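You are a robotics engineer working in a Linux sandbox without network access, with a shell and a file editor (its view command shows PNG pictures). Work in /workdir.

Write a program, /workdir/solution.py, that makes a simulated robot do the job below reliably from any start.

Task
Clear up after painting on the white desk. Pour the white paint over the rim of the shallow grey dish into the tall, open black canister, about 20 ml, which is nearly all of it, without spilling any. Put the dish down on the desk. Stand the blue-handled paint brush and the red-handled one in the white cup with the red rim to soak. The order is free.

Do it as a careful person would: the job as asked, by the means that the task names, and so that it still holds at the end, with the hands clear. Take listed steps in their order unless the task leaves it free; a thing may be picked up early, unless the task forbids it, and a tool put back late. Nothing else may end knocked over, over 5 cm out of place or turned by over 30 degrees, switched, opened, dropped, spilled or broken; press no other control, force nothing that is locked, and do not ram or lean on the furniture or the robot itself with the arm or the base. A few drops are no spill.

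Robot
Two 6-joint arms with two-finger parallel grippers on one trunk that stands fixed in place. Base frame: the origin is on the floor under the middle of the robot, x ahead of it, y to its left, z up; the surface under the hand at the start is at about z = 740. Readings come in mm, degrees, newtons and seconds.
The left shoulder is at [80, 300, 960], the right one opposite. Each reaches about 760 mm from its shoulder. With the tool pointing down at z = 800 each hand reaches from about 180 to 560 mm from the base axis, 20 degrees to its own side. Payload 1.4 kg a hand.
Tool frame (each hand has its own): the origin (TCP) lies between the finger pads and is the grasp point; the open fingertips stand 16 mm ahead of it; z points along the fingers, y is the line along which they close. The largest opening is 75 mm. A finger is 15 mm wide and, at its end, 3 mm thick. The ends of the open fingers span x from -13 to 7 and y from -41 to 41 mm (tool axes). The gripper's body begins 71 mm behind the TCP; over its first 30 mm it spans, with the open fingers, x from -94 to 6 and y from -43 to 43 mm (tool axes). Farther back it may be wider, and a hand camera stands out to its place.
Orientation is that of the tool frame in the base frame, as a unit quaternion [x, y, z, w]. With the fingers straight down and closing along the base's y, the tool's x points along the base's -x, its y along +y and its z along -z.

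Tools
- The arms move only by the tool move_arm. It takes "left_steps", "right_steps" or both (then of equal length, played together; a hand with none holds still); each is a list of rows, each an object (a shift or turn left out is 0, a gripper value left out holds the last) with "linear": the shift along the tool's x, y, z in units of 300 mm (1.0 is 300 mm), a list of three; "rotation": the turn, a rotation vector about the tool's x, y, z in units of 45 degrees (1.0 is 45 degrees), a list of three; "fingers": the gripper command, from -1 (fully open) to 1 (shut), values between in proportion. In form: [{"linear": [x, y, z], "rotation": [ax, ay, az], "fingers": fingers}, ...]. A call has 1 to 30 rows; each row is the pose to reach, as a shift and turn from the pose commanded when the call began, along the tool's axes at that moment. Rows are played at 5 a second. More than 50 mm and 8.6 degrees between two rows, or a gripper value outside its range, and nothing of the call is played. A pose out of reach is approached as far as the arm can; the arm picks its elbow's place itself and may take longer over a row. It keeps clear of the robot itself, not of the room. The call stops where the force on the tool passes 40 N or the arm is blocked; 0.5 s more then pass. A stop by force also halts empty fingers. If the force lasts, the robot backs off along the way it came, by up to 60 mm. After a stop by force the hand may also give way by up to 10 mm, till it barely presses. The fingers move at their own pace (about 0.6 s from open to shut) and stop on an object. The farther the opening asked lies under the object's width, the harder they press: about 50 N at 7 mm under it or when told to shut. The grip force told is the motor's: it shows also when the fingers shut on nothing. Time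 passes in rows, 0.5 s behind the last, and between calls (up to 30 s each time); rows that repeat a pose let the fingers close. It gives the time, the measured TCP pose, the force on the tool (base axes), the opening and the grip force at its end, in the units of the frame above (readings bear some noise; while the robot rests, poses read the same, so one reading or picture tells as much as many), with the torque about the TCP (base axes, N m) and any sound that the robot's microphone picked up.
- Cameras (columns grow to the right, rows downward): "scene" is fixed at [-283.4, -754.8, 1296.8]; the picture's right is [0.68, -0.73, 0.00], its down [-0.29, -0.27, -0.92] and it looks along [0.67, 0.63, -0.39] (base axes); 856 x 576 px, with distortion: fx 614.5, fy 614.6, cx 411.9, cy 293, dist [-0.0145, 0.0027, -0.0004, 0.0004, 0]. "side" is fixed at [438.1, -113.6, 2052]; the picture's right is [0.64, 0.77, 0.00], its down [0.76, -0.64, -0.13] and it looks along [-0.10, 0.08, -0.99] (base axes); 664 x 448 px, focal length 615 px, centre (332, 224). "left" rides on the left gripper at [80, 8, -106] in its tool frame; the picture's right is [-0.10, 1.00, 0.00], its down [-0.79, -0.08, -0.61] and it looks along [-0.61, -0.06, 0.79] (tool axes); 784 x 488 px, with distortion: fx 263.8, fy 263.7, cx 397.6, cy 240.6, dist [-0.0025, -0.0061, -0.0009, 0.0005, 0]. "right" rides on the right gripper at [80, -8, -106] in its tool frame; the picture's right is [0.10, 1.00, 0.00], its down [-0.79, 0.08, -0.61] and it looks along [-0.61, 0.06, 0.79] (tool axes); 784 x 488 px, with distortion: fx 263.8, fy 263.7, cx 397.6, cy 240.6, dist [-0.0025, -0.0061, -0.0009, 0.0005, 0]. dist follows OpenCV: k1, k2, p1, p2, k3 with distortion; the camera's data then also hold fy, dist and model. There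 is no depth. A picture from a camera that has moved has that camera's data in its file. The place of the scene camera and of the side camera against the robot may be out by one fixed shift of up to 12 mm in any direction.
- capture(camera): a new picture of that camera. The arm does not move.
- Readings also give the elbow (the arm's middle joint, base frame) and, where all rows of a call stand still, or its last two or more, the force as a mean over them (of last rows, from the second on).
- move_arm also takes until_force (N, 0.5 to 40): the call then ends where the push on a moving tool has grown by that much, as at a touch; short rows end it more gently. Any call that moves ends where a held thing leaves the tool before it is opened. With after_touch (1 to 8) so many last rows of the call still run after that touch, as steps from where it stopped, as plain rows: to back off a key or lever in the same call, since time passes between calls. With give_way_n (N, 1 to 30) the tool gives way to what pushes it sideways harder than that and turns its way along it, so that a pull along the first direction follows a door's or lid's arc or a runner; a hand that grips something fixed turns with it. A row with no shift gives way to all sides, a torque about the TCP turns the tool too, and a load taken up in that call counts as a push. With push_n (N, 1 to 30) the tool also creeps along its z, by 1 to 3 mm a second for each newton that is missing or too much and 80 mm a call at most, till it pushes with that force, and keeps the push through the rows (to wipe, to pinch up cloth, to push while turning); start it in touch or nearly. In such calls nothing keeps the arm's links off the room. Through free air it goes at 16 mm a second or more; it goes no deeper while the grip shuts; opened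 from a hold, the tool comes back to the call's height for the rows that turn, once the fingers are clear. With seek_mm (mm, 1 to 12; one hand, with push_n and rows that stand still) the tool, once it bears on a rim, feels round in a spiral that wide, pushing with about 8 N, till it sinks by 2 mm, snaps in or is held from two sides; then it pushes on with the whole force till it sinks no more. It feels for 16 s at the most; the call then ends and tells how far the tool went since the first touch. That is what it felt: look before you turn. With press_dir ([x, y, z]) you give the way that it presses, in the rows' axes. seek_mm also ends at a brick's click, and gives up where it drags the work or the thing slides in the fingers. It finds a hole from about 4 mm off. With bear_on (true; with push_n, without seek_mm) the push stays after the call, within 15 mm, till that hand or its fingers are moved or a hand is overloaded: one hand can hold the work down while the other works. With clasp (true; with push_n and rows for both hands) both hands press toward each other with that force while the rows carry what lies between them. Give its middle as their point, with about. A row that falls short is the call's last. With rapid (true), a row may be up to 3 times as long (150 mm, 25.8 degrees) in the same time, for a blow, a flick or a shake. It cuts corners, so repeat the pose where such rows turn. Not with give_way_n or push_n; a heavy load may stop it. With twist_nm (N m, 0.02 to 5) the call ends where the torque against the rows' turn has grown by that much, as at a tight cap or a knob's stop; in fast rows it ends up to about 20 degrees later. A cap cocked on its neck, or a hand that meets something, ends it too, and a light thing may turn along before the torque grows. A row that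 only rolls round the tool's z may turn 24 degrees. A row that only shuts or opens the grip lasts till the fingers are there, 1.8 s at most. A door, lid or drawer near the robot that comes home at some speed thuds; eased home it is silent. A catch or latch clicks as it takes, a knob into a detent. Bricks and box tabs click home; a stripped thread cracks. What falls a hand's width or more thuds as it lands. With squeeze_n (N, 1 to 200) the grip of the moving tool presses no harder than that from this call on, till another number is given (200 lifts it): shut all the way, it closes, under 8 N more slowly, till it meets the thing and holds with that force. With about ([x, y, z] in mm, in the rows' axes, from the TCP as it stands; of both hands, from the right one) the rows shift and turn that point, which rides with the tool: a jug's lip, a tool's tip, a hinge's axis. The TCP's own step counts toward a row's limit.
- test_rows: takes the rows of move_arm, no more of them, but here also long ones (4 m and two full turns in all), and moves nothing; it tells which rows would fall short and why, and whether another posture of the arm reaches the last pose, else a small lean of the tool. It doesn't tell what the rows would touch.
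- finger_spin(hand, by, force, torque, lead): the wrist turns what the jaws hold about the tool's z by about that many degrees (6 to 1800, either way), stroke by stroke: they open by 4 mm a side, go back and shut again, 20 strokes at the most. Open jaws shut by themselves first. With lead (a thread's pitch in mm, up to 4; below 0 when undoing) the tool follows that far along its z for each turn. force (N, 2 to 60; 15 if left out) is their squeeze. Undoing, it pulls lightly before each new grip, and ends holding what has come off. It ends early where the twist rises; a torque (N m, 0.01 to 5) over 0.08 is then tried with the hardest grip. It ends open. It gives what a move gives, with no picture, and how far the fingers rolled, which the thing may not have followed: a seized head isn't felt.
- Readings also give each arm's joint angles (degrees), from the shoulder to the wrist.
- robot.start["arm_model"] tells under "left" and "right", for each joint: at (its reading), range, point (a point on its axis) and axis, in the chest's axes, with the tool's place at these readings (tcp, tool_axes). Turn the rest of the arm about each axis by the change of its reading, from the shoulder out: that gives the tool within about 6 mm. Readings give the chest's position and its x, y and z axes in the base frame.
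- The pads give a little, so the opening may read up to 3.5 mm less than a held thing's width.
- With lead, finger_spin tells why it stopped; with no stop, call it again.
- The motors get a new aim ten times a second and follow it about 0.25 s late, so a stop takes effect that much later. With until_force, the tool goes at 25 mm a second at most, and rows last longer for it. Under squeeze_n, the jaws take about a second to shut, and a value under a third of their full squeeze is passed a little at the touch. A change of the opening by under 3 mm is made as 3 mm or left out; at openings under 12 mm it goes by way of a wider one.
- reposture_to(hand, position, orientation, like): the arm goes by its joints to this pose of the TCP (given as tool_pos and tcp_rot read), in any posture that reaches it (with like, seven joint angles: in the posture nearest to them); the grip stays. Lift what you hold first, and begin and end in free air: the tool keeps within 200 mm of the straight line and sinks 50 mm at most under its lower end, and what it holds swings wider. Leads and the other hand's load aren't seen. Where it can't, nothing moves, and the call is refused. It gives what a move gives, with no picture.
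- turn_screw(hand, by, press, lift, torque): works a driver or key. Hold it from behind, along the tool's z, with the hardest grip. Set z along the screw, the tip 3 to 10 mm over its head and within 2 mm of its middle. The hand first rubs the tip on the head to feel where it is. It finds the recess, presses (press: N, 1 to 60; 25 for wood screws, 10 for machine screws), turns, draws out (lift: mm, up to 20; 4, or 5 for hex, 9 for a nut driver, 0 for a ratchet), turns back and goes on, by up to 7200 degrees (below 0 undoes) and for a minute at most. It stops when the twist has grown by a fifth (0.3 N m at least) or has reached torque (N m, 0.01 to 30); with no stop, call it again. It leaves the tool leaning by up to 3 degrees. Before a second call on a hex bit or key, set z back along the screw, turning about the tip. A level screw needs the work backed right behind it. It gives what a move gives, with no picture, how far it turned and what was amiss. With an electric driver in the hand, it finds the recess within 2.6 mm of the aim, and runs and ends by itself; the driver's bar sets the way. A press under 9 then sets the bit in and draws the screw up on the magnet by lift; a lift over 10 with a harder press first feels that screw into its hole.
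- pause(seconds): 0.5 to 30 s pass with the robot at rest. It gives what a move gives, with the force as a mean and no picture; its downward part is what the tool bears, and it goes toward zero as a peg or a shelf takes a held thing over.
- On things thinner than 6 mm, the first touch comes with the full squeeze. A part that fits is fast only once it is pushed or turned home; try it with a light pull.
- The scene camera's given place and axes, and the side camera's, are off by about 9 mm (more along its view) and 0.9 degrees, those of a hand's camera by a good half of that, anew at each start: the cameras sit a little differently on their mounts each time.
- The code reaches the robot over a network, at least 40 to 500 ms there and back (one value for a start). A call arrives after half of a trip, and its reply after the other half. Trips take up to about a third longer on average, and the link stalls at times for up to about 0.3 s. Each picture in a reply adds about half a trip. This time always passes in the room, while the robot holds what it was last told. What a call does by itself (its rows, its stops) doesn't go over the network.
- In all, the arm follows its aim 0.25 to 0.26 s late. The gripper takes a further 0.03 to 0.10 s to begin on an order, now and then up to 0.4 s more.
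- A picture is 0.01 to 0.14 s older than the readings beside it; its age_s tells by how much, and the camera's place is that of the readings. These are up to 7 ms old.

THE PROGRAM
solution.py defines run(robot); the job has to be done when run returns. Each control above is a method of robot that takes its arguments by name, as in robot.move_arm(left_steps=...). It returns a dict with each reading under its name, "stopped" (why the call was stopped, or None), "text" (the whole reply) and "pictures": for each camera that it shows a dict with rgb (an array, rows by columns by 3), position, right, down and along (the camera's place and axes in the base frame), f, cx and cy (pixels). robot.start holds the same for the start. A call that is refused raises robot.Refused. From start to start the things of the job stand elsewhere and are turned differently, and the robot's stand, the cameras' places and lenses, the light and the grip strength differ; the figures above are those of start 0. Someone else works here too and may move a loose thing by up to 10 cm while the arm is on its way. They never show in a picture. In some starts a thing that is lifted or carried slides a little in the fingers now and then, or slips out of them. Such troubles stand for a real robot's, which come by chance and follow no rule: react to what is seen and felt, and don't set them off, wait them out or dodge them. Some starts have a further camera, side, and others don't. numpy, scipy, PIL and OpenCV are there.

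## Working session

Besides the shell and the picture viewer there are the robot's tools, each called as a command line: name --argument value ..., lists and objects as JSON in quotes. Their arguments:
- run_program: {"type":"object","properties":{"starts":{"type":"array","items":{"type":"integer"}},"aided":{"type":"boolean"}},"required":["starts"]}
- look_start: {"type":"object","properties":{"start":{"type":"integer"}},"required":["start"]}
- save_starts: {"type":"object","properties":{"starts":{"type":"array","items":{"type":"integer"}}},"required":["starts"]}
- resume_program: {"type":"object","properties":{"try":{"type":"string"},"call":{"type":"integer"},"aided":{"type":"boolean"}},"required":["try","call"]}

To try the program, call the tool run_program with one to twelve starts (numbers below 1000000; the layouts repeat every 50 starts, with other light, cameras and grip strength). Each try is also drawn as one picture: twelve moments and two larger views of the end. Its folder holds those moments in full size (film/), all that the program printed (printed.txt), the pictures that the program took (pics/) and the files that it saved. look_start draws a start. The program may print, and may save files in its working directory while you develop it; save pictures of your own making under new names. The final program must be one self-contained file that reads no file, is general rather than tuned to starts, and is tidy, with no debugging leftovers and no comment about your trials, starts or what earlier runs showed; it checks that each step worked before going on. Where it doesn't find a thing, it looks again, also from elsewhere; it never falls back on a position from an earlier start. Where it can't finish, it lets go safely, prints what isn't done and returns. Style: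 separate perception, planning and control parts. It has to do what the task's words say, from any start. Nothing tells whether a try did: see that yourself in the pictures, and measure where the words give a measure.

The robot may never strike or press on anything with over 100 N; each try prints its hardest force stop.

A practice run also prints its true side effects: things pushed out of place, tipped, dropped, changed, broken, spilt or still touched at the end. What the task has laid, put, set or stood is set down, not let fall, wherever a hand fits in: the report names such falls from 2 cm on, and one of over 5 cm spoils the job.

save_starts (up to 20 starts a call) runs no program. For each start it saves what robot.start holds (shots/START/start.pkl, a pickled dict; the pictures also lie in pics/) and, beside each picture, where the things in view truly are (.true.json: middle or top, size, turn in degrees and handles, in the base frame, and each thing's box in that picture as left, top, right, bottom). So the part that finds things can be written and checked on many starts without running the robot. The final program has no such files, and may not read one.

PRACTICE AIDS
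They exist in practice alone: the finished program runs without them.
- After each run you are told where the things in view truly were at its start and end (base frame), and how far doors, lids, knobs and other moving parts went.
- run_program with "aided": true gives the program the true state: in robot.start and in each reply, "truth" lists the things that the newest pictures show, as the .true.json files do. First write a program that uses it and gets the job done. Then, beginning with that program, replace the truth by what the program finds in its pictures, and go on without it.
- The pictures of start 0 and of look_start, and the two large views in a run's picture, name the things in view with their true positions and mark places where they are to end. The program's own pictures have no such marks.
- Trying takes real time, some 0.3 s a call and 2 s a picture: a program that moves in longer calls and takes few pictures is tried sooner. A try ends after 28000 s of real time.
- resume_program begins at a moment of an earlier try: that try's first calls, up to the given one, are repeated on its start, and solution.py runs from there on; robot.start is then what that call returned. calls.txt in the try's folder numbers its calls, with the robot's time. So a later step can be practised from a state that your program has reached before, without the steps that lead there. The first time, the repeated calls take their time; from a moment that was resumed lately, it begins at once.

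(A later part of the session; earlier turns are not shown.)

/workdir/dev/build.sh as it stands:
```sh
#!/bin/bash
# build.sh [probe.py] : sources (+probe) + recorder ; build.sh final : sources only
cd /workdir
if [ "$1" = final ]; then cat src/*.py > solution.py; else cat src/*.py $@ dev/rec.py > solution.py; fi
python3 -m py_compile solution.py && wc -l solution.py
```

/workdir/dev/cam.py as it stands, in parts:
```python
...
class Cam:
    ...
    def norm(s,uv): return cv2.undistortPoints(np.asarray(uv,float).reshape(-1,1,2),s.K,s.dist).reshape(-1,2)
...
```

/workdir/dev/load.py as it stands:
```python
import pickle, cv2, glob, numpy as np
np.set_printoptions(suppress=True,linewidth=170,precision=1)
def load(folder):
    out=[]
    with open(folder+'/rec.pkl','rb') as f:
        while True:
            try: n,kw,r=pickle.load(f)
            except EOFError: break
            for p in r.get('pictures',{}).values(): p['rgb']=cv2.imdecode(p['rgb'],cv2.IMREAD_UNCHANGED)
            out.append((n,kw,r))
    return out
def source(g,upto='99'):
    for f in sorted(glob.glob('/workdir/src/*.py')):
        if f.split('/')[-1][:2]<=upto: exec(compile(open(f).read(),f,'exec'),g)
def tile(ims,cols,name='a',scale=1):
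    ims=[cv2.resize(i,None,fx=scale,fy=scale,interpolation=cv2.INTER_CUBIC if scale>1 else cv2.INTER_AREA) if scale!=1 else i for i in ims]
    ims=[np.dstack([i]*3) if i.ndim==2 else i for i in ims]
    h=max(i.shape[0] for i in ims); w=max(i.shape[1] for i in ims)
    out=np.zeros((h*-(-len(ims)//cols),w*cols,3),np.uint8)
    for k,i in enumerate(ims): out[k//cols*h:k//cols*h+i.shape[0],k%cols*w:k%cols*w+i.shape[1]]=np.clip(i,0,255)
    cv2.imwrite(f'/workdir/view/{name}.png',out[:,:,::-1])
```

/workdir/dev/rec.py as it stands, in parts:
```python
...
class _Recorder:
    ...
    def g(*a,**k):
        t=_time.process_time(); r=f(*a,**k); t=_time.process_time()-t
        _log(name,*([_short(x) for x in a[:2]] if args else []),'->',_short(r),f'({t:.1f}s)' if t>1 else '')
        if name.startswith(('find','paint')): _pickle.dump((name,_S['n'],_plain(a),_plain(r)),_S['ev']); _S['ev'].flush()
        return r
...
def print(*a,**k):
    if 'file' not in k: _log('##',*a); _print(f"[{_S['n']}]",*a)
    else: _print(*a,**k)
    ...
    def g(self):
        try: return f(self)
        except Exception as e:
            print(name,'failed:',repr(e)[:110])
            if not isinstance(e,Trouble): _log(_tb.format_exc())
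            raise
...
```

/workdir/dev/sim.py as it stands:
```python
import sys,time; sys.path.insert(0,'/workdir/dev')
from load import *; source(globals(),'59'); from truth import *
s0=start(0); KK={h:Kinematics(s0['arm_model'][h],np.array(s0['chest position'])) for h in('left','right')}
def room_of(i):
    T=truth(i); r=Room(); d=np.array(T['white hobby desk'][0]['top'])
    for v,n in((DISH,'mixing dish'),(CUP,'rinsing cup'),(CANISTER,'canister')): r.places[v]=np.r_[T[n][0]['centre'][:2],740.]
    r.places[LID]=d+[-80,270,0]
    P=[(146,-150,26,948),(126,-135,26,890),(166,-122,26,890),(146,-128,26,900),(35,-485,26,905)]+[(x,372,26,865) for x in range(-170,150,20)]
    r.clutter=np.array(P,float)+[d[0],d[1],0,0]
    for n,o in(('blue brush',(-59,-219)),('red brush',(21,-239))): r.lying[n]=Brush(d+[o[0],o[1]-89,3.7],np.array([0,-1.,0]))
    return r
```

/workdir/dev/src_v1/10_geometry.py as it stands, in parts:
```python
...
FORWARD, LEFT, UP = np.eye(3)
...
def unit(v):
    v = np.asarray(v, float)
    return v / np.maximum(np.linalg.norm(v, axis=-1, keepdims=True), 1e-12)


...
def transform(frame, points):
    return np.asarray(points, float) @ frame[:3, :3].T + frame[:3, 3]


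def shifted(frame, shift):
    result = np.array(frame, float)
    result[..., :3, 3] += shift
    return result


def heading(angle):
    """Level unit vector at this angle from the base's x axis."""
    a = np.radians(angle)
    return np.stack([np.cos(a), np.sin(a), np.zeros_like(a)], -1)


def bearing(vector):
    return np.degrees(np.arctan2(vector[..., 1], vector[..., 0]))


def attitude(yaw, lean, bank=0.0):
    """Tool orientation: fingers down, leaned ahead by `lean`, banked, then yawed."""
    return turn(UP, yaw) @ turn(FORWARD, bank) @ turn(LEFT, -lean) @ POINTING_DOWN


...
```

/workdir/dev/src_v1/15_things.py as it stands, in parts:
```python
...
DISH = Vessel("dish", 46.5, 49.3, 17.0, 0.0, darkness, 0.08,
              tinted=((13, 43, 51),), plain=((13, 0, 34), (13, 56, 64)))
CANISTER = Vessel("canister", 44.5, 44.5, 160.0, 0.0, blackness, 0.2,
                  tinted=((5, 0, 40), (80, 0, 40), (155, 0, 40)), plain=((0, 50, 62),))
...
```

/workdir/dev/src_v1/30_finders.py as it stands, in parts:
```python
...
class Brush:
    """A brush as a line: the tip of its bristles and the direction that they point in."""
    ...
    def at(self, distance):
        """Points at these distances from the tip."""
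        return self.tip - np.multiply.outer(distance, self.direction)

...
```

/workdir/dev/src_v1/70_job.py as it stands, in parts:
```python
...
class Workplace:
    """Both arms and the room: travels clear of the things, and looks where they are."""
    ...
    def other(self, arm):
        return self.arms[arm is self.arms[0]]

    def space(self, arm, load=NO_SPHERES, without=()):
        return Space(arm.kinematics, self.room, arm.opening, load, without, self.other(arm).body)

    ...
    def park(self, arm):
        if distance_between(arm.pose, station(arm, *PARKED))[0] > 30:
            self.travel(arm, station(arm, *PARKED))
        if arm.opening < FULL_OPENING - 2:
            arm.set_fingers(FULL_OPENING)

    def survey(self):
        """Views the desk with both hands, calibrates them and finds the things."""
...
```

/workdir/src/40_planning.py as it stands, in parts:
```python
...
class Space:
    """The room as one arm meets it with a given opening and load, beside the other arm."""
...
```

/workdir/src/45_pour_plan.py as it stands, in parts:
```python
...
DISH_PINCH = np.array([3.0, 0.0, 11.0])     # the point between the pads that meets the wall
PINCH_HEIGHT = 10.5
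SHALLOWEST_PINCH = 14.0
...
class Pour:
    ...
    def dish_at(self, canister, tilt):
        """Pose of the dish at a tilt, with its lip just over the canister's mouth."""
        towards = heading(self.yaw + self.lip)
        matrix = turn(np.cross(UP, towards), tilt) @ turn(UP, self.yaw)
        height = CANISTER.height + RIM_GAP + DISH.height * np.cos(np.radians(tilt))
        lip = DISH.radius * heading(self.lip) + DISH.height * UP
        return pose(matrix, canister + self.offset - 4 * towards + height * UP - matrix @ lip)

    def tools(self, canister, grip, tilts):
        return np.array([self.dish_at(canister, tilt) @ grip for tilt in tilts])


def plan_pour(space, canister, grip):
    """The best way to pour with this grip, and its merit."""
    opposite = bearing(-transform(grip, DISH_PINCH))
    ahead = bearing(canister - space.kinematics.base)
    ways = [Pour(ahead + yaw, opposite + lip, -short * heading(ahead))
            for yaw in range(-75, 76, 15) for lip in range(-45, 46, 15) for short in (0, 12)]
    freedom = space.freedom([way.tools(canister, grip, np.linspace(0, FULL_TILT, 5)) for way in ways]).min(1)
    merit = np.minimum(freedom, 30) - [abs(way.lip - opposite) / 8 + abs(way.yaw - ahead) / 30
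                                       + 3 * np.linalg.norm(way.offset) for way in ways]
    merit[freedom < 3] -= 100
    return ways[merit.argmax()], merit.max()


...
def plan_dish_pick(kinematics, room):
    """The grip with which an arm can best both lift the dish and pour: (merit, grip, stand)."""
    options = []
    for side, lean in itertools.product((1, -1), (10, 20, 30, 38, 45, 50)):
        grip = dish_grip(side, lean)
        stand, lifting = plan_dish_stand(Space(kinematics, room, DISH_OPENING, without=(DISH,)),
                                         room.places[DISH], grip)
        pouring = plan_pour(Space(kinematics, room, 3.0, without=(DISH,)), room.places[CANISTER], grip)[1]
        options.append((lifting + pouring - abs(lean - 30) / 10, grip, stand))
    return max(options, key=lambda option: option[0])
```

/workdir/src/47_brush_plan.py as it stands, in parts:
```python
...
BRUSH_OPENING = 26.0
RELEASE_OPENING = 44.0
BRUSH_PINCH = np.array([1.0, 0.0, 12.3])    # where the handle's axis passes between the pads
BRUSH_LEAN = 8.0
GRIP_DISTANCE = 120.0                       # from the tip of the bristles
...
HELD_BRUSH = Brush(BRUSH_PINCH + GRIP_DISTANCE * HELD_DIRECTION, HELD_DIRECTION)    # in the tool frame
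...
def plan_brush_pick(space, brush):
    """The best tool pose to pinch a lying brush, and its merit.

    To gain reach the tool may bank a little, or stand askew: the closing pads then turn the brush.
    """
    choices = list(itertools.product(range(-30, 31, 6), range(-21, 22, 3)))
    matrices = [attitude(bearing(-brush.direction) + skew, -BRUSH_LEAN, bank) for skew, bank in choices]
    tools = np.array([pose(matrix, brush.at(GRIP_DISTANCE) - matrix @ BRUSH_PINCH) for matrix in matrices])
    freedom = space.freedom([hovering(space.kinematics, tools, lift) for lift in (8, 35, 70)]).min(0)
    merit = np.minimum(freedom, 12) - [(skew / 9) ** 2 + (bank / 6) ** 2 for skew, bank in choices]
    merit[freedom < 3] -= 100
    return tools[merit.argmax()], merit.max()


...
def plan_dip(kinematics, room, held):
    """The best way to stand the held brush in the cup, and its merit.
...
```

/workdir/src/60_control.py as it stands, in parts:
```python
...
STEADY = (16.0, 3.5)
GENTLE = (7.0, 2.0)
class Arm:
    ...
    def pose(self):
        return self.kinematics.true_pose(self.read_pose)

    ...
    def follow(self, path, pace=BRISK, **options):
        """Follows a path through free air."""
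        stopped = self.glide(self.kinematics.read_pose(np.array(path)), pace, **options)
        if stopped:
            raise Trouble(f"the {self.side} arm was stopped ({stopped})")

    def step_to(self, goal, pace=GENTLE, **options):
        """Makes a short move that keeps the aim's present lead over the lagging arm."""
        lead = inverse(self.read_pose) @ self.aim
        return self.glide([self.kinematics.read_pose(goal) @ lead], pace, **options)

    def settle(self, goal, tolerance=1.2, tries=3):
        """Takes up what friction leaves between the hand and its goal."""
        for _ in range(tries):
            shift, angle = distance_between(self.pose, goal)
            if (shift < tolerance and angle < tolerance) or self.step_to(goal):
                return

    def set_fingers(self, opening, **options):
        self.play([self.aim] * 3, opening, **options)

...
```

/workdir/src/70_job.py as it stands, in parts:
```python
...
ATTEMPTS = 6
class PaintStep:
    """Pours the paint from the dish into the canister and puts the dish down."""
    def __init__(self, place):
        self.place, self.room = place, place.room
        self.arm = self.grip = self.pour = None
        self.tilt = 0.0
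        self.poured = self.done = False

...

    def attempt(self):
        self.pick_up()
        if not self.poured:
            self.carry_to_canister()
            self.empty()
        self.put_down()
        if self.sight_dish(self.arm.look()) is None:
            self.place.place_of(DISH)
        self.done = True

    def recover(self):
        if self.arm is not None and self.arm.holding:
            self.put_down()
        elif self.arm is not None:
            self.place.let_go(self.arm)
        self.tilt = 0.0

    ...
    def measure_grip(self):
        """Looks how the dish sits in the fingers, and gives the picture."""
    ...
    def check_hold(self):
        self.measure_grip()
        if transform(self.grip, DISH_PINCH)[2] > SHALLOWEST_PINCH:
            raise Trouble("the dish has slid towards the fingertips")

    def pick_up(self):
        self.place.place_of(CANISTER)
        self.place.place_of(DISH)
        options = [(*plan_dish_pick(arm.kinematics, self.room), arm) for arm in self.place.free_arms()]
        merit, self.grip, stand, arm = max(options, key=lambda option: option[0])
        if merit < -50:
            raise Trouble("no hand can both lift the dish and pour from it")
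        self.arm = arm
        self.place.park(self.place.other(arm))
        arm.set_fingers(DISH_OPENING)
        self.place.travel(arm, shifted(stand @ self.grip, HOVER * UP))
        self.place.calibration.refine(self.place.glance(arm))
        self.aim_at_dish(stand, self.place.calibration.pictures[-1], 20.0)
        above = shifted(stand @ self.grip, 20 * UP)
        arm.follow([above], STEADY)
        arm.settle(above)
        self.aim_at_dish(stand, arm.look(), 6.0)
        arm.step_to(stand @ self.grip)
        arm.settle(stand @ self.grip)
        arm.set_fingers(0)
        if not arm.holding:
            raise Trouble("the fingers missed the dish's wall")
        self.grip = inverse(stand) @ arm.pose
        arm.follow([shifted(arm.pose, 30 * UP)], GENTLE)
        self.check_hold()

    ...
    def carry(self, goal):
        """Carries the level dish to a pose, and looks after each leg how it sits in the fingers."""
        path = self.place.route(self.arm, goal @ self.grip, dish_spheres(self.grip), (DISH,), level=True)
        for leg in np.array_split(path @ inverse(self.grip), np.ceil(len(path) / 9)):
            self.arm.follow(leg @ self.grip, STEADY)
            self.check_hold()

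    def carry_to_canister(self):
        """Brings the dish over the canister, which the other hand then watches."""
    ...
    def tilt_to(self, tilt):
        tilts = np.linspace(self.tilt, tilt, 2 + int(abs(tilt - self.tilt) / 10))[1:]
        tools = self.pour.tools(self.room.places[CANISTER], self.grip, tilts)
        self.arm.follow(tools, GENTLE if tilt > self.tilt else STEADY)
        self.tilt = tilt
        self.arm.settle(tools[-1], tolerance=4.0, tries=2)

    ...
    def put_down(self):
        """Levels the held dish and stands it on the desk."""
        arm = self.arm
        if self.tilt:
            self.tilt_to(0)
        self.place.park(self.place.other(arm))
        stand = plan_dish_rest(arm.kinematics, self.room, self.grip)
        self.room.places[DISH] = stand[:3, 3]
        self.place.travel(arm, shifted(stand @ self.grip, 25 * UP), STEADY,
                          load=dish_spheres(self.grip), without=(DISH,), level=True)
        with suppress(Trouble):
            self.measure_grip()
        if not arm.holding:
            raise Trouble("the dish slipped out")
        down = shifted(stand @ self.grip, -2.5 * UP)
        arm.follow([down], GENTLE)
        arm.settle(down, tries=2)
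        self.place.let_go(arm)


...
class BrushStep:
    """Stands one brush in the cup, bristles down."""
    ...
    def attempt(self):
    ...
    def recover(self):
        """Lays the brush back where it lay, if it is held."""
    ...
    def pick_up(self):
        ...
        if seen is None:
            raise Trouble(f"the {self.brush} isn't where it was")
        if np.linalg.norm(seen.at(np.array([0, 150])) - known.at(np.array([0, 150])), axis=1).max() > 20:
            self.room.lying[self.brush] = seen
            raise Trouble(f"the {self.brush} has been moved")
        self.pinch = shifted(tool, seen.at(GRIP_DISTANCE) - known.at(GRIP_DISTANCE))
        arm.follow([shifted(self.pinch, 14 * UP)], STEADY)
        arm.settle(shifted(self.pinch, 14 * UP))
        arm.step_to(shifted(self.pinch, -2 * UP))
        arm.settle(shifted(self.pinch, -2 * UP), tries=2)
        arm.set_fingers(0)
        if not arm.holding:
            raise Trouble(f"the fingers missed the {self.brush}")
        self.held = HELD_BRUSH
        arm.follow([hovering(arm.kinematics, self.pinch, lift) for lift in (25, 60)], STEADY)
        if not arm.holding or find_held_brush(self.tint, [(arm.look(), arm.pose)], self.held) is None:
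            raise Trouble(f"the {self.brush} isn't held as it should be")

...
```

View /workdir/view/a.png

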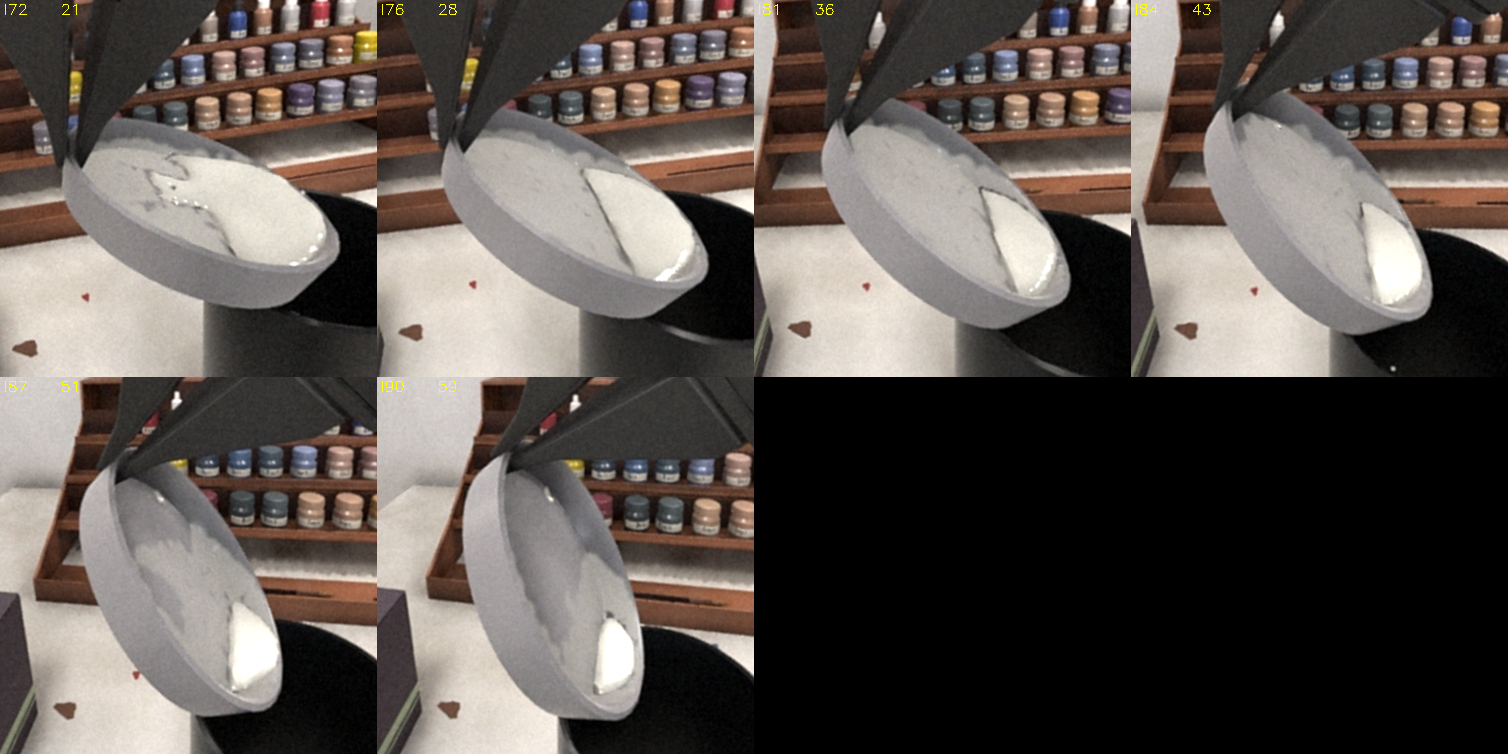

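```bash
cd /workdir && cat > dev/ed.py <<'E'
def sub(f,a,b):
    f='/workdir/src/'+f; s=open(f).read(); assert s.count(a)==1,(f,a,s.count(a)); open(f,'w').write(s.replace(a,b))
E
cd dev && python3 - <<'E'
from ed import sub
f='47_brush_plan.py'
sub(f,'BRUSH_LEAN = 8.0','BRUSH_LEAN = 4.0')
sub(f,'BRUSH_PINCH = np.array([1.0, 0.0, 12.3])','BRUSH_PINCH = np.array([1.0, 0.0, 12.0])')
sub(f,'(bank / 6) ** 2','(bank / 3.5) ** 2')
sub(f,'range(-21, 22, 3)','range(-22, 23, 2)')
f='45_pour_plan.py'
sub(f,'PINCH_HEIGHT = 10.5','PINCH_HEIGHT = 9.5')
sub(f,'(10, 20, 30, 38, 45, 50)','(15, 25, 30, 34, 38, 42, 46, 50)')
sub(f,'lifting + pouring - abs(lean - 30) / 10,','lifting + pouring - abs(lean - 30) / 10 - max(lean - 34, 0) ** 2 / 5,')
sub(f,'merit = np.minimum(freedom, 30) - [','merit = np.minimum(freedom, 20) - [')
sub(f,'+ 3 * np.linalg.norm(way.offset)','+ 2 * np.linalg.norm(way.offset)')
sub(f,'''pour: (merit, grip, stand)."""''','''pour: (merit, grip, stand).

    Leaning fingers reach further, but hold the wall less securely.
    """''')
E
cat > u10.py <<'E'
from sim import *
import collections
B=collections.Counter(); Ls=collections.Counter(); worst=[]
for i in range(50):
    r=room_of(i); k=KK['left']; m,g,s=plan_dish_pick(k,r); w,pm=plan_pour(Space(k,r,3.,without=(DISH,)),r.places[CANISTER],g)
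    Ls[(round(np.degrees(np.arcsin(g[0,2]))),int(np.sign(g[1,3])),round(np.linalg.norm(w.offset)))]+=1
    if m<10: print('pour',i,round(m),round(pm))
    k=KK['right']
    for n,b in r.lying.items():
        T,m=plan_brush_pick(Space(k,r,BRUSH_OPENING),b); key=(n[0],int(b.tip[0]),round(np.degrees(np.arcsin(T[2,1]))),round(bearing(T[:3,0])+90)); B[key]+=1
        if n[0]=='r' and b.tip[0]>570: worst.append((i,int(b.tip[0]),int(b.tip[1])))
    d,dm=plan_dip(k,r,HELD_BRUSH); r.standing['b']=Brush(np.array([-10.,0,6]),unit([-.5,0,-1])); d2,dm2=plan_dip(k,r,HELD_BRUSH)
    if min(dm,dm2)<20: print('dip',i,round(dm),round(dm2))
print(sorted(Ls.items())); print(sorted(B.items())); print(worst)
E
time python3 u10.py
```

```text
pour 49 -12 1
[((30, -1, 0), 7), ((30, 1, 0), 16), ((34, -1, 0), 2), ((34, 1, 0), 15), ((38, -1, 0), 2), ((38, 1, 0), 4), ((42, 1, 0), 3), ((46, 1, 0), 1)]
[(('b', 401, 0, 0), 10), (('b', 451, 0, 0), 28), (('b', 501, 0, 0), 11), (('b', 551, 0, 0), 1), (('r', 481, -2, 6), 10), (('r', 531, -2, 6), 28), (('r', 581, -4, 6), 1), (('r', 581, -2, 6), 10), (('r', 631, -10, 11), 1)]
[(5, 581, -328), (6, 581, -378), (9, 581, -328), (21, 581, -328), (28, 581, -378), (29, 581, -328), (34, 581, -328), (38, 581, -278), (39, 581, -328), (40, 631, -328), (42, 581, -328), (49, 581, -378)]
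real	1m50.434s
user	1m43.221s
sys	0m4.765s
```

```bash
cd /workdir/dev && python3 - <<'E'
from ed import sub
sub('60_control.py','''    def set_fingers(''','''    def land(self, goal):
        """Comes down to about this pose, and on in small steps till something bears the hand."""
        self.step_to(goal)
        for _ in range(5):
            over = self.pose[2, 3] - goal[2, 3]
            stopped = self.step_to(shifted(goal, (over - np.clip(over, 3, 5)) * UP))
            if stopped or (over < 3 and self.pose[2, 3] - goal[2, 3] > over - 1):
                return

    def set_fingers(''')
f='70_job.py'
sub(f,'''        arm.step_to(shifted(self.pinch, -2 * UP))
        arm.settle(shifted(self.pinch, -2 * UP), tries=2)
''','''        arm.land(self.pinch)
''')
sub(f,'''        arm.step_to(stand @ self.grip)
        arm.settle(stand @ self.grip)
''','''        arm.land(stand @ self.grip)
''')
sub(f,'''        down = shifted(stand @ self.grip, -2.5 * UP)
        arm.follow([down], GENTLE)
        arm.settle(down, tries=2)
''','''        arm.follow([shifted(stand @ self.grip, 8 * UP)], GENTLE)
        arm.land(stand @ self.grip)
''')
sub(f,'''        if transform(self.grip, DISH_PINCH)[2] > SHALLOWEST_PINCH:
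''','''        if transform(self.grip, DISH_PINCH)[2] > SHALLOWEST_PINCH and self.picks < ATTEMPTS - 2:
''')
sub(f,'''        self.tilt = 0.0
        self.poured = self.done''','''        self.tilt, self.picks = 0.0, 0
        self.poured = self.done''')
sub(f,'''    def attempt(self):
        self.pick_up()
        if not self.poured''','''    def attempt(self):
        self.picks += 1
        self.pick_up()
        if not self.poured''')
E
cat > p8.py <<'E'


def run(robot):
    global plan_brush_pick
    place = Workplace(robot); place.survey(); room=place.room
    step = BrushStep(place,'blue brush')
    for bank,skew in CFG:
        def plan_brush_pick(space, brush):
            m = attitude(bearing(-brush.direction) + skew, -BRUSH_LEAN, bank)
            return pose(m, brush.at(GRIP_DISTANCE) - m @ BRUSH_PINCH), -100*(space.kinematics.base[1] > 0)
        try:
            step.pick_up(); arm=step.arm; T=arm.pose
            for off in [(0,40,0),(0,0,0)]: arm.follow([shifted(T,off)])
            print(bank,skew,round(np.degrees(np.arcsin(T[2,1]))),'w',arm.opening)
        except Trouble as e: print(bank,skew,str(e)[:50])
        step.recover()
    step = PaintStep(place)
    for _ in range(3):
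        step.pick_up(); print(f'{transform(step.grip,DISH_PINCH)[2]:.1f}',step.arm.opening); step.recover()
CFG = [(0,0),(6,0),(10,6),(14,0),(18,0),(10,12),(14,0)]
E
cd ..; python3 - <<'E'
import sys; sys.path.insert(0,'/workdir/dev')
from sim import *
m=attitude(90,-4,10); print(m[2,1], m[:,2])
E
dev/build.sh dev/p8.py
```

```text
0.17364817766693033 [-0.2 -0.1 -1. ]
1903 solution.py
```

```bash
cd /workdir; sed -i 's/-BRUSH_LEAN, bank)/-BRUSH_LEAN, -bank)/' dev/p8.py; dev/build.sh dev/p8.py
```

```text
1903 solution.py
```

run_program --starts '[12,49]'

```text
start 12: the program ran to its end; ended at 451 s after 234 calls; force stops 0; side effects: none; picture: runs/018_start12/film.png
truly, at the start (base frame, mm): mixing dish middle [491.0, 10.0, 748.0], turned 93.0 degrees; canister middle [545.0, 193.0, 820.0], turned 94.0 degrees; white hobby desk top [510.0, -50.0, 740.0], turned -180.0 degrees; paint brush middle [451.0, -269.0, 743.0], turned 180.0 degrees; rinsing cup middle [612.0, 59.0, 783.0], turned 78.0 degrees; paint brush middle [531.0, -289.0, 743.0], turned -180.0 degrees; paper sheet middle [450.0, 408.0, 862.0], its own corners [[631.0, 425.0, 862.0], [374.0, 573.0, 861.0], [269.0, 391.0, 859.0], [526.0, 244.0, 851.0]], 100% lying open; canister lid middle [430.0, 220.0, 751.0], turned -180.0 degrees; shoe box lid middle [504.0, 424.0, 861.0], turned to -0.0 degrees (shut 0.0, open 125.0); shoe box middle [504.0, 424.0, 799.0], turned -180.0 degrees; bag clip middle [587.0, -440.0, 749.0], turned 165.0 degrees; bag clip jaw middle [585.0, -452.0, 749.0], turned to -0.0 degrees (shut 0.0, open 32.0); glue cap middle [656.0, -200.0, 928.0], turned -162.0 degrees; glue bottle middle [656.0, -200.0, 826.0], turned -162.0 degrees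; soda bottle middle [545.0, -565.0, 852.0], turned -165.0 degrees; lid middle [545.0, -565.0, 959.0], turned -165.0 degrees
truly, at the end (base frame, mm): mixing dish middle [499.0, 9.0, 748.0], turned 104.0 degrees; canister middle [545.0, 193.0, 820.0], turned 94.0 degrees; white hobby desk top [510.0, -50.0, 740.0], turned -180.0 degrees; paint brush middle [472.0, -263.0, 743.0], turned 131.0 degrees; rinsing cup middle [612.0, 59.0, 783.0], turned 78.0 degrees; paint brush middle [536.0, -289.0, 744.0], turned 14.0 degrees; canister lid middle [430.0, 220.0, 751.0], turned -180.0 degrees; glue bottle middle [656.0, -200.0, 826.0], turned -162.0 degrees; glue cap middle [656.0, -200.0, 928.0], turned -162.0 degrees; lid middle [545.0, -565.0, 959.0], turned -165.0 degrees; soda bottle middle [545.0, -565.0, 852.0], turned -165.0 degrees; bag clip middle [587.0, -440.0, 749.0], turned 165.0 degrees; bag clip jaw middle [585.0, -452.0, 749.0], turned to -0.0 degrees (shut 0.0, open 32.0); paint brush middle [855.0, -101.0, 747.0], turned 179.0 degrees; paper note middle [664.0, -387.0, 741.0], its own corners [[707.0, -342.0, 740.0], [608.0, -359.0, 740.0], [621.0, -433.0, 740.0], [720.0, -415.0, 740.0]], 100% lying open; paper sheet middle [450.0, 408.0, 862.0], its own corners [[631.0, 425.0, 862.0], [374.0, 573.0, 861.0], [269.0, 391.0, 859.0], [526.0, 244.0, 851.0]], 100% lying open
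truly, parts that move: shoe box lid turns from 0 (shut) to 125 (open) degrees: -0 at the start, -0 to -0 on the way, -0 at the end; bag clip jaw turns from 0 (shut) to 32 (open) degrees: -0 at the start, -0 to -0 on the way, -0 at the end
[53] 0 0 0 w 5.2
[73] 6 0 -6 w 4.5
[93] 10 6 -10 w 4.8
[106] 14 0 the fingers missed the blue brush
[133] 18 0 -18 w 4.5
[153] 10 12 -10 w 4.5
[167] 14 0 the fingers missed the blue brush
[186] 5.1 2.0
[204] 5.5 2.0
[227] 5.3 3.8
calls 234 t 450.7 cpu 50

start 49: the program ran to its end; ended at 463 s after 241 calls; force stops 0; side effects: none; picture: runs/018_start49/film.png
truly, at the start (base frame, mm): mixing dish middle [536.0, 11.0, 748.0], turned 169.0 degrees; canister middle [705.0, 112.0, 820.0], turned 99.0 degrees; white hobby desk top [560.0, -50.0, 740.0], turned -180.0 degrees; paint brush middle [501.0, -269.0, 743.0], turned 180.0 degrees; rinsing cup middle [704.0, -75.0, 783.0], turned -22.0 degrees; paint brush middle [581.0, -289.0, 743.0], turned -180.0 degrees; paper sheet middle [500.0, 408.0, 862.0], its own corners [[681.0, 425.0, 862.0], [424.0, 573.0, 861.0], [319.0, 391.0, 859.0], [576.0, 244.0, 851.0]], 100% lying open; canister lid middle [480.0, 220.0, 751.0], turned -180.0 degrees; shoe box lid middle [554.0, 424.0, 861.0], turned to -0.0 degrees (shut 0.0, open 125.0); shoe box middle [554.0, 424.0, 799.0], turned -180.0 degrees; bag clip middle [637.0, -440.0, 749.0], turned 165.0 degrees; bag clip jaw middle [635.0, -452.0, 749.0], turned to -0.0 degrees (shut 0.0, open 32.0); glue cap middle [706.0, -200.0, 928.0], turned -162.0 degrees; soda bottle middle [595.0, -565.0, 852.0], turned -165.0 degrees; glue bottle middle [706.0, -200.0, 826.0], turned -162.0 degrees; lid middle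 [595.0, -565.0, 959.0], turned -165.0 degrees
truly, at the end (base frame, mm): mixing dish middle [527.0, 7.0, 748.0], turned 145.0 degrees; canister middle [705.0, 112.0, 820.0], turned 99.0 degrees; white hobby desk top [560.0, -50.0, 740.0], turned -180.0 degrees; paint brush middle [511.0, -253.0, 744.0], turned -162.0 degrees; rinsing cup middle [704.0, -75.0, 783.0], turned -22.0 degrees; paint brush middle [581.0, -289.0, 743.0], turned -180.0 degrees; canister lid middle [480.0, 220.0, 751.0], turned -180.0 degrees; glue bottle middle [706.0, -200.0, 826.0], turned -162.0 degrees; glue cap middle [706.0, -200.0, 928.0], turned -162.0 degrees; lid middle [595.0, -565.0, 959.0], turned -165.0 degrees; paper sheet middle [500.0, 408.0, 862.0], its own corners [[681.0, 425.0, 862.0], [424.0, 573.0, 861.0], [319.0, 391.0, 859.0], [576.0, 244.0, 851.0]], 100% lying open; shoe box lid middle [554.0, 424.0, 861.0], turned to -0.0 degrees (shut 0.0, open 125.0); shoe box middle [554.0, 424.0, 799.0], turned -180.0 degrees; paint brush middle [909.0, 119.0, 747.0], turned -179.0 degrees; soda bottle middle [595.0, -565.0, 852.0], turned -165.0 degrees; paint brush middle [905.0, -101.0, 747.0], turned 179.0 degrees
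truly, parts that move: shoe box lid turns from 0 (shut) to 125 (open) degrees: -0 at the start, -0 to -0 on the way, -0 at the end; bag clip jaw turns from 0 (shut) to 32 (open) degrees: -0 at the start, -0 to -0 on the way, -0 at the end
[54] 0 0 0 w 5.1
[71] 6 0 -6 w 4.3
[89] 10 6 -10 w 4.5
[108] 14 0 -14 w 4.3
[121] 18 0 the fingers missed the blue brush
[147] 10 12 -10 w 4.6
[165] 14 0 -14 w 4.3
[189] 6.9 3.9
[213] 6.4 3.1
[234] 8.5 1.8
calls 241 t 462.6 cpu 48
```

```bash
cd /workdir/dev && python3 - <<'E'
from ed import sub
f='70_job.py'
sub(f,'''        arm.land(self.pinch)
        arm.set_fingers(0)
''','''        for opening in (12, 0):
            arm.land(self.pinch)
            arm.set_fingers(opening)
''')
E
cat > p9.py <<'E'


def run(robot):
    place = Workplace(robot); place.survey(); room=place.room
    step = PaintStep(place); step.pick_up(); step.carry_to_canister(); arm=step.arm
    for tilt in TILTS:
        step.tilt_to(tilt); step.measure_grip()
        if tilt in DWELL:
            robot.pause(seconds=3); step.measure_grip()
    step.tilt_to(0); place.park(place.other(arm))
    spot = room.places[DISH] + 30*heading(step.pour.yaw+step.pour.lip) - 100*UP
    step.carry(step.pour.dish_at(spot, 0))
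    arm.follow(step.pour.tools(spot, step.grip, np.arange(10, 81, 10)), STEADY); robot.pause(seconds=12); step.measure_grip()
TILTS=(8,12); DWELL=(8,12)
E
cd ..; dev/build.sh dev/p9.py
```

```text
1898 solution.py
```

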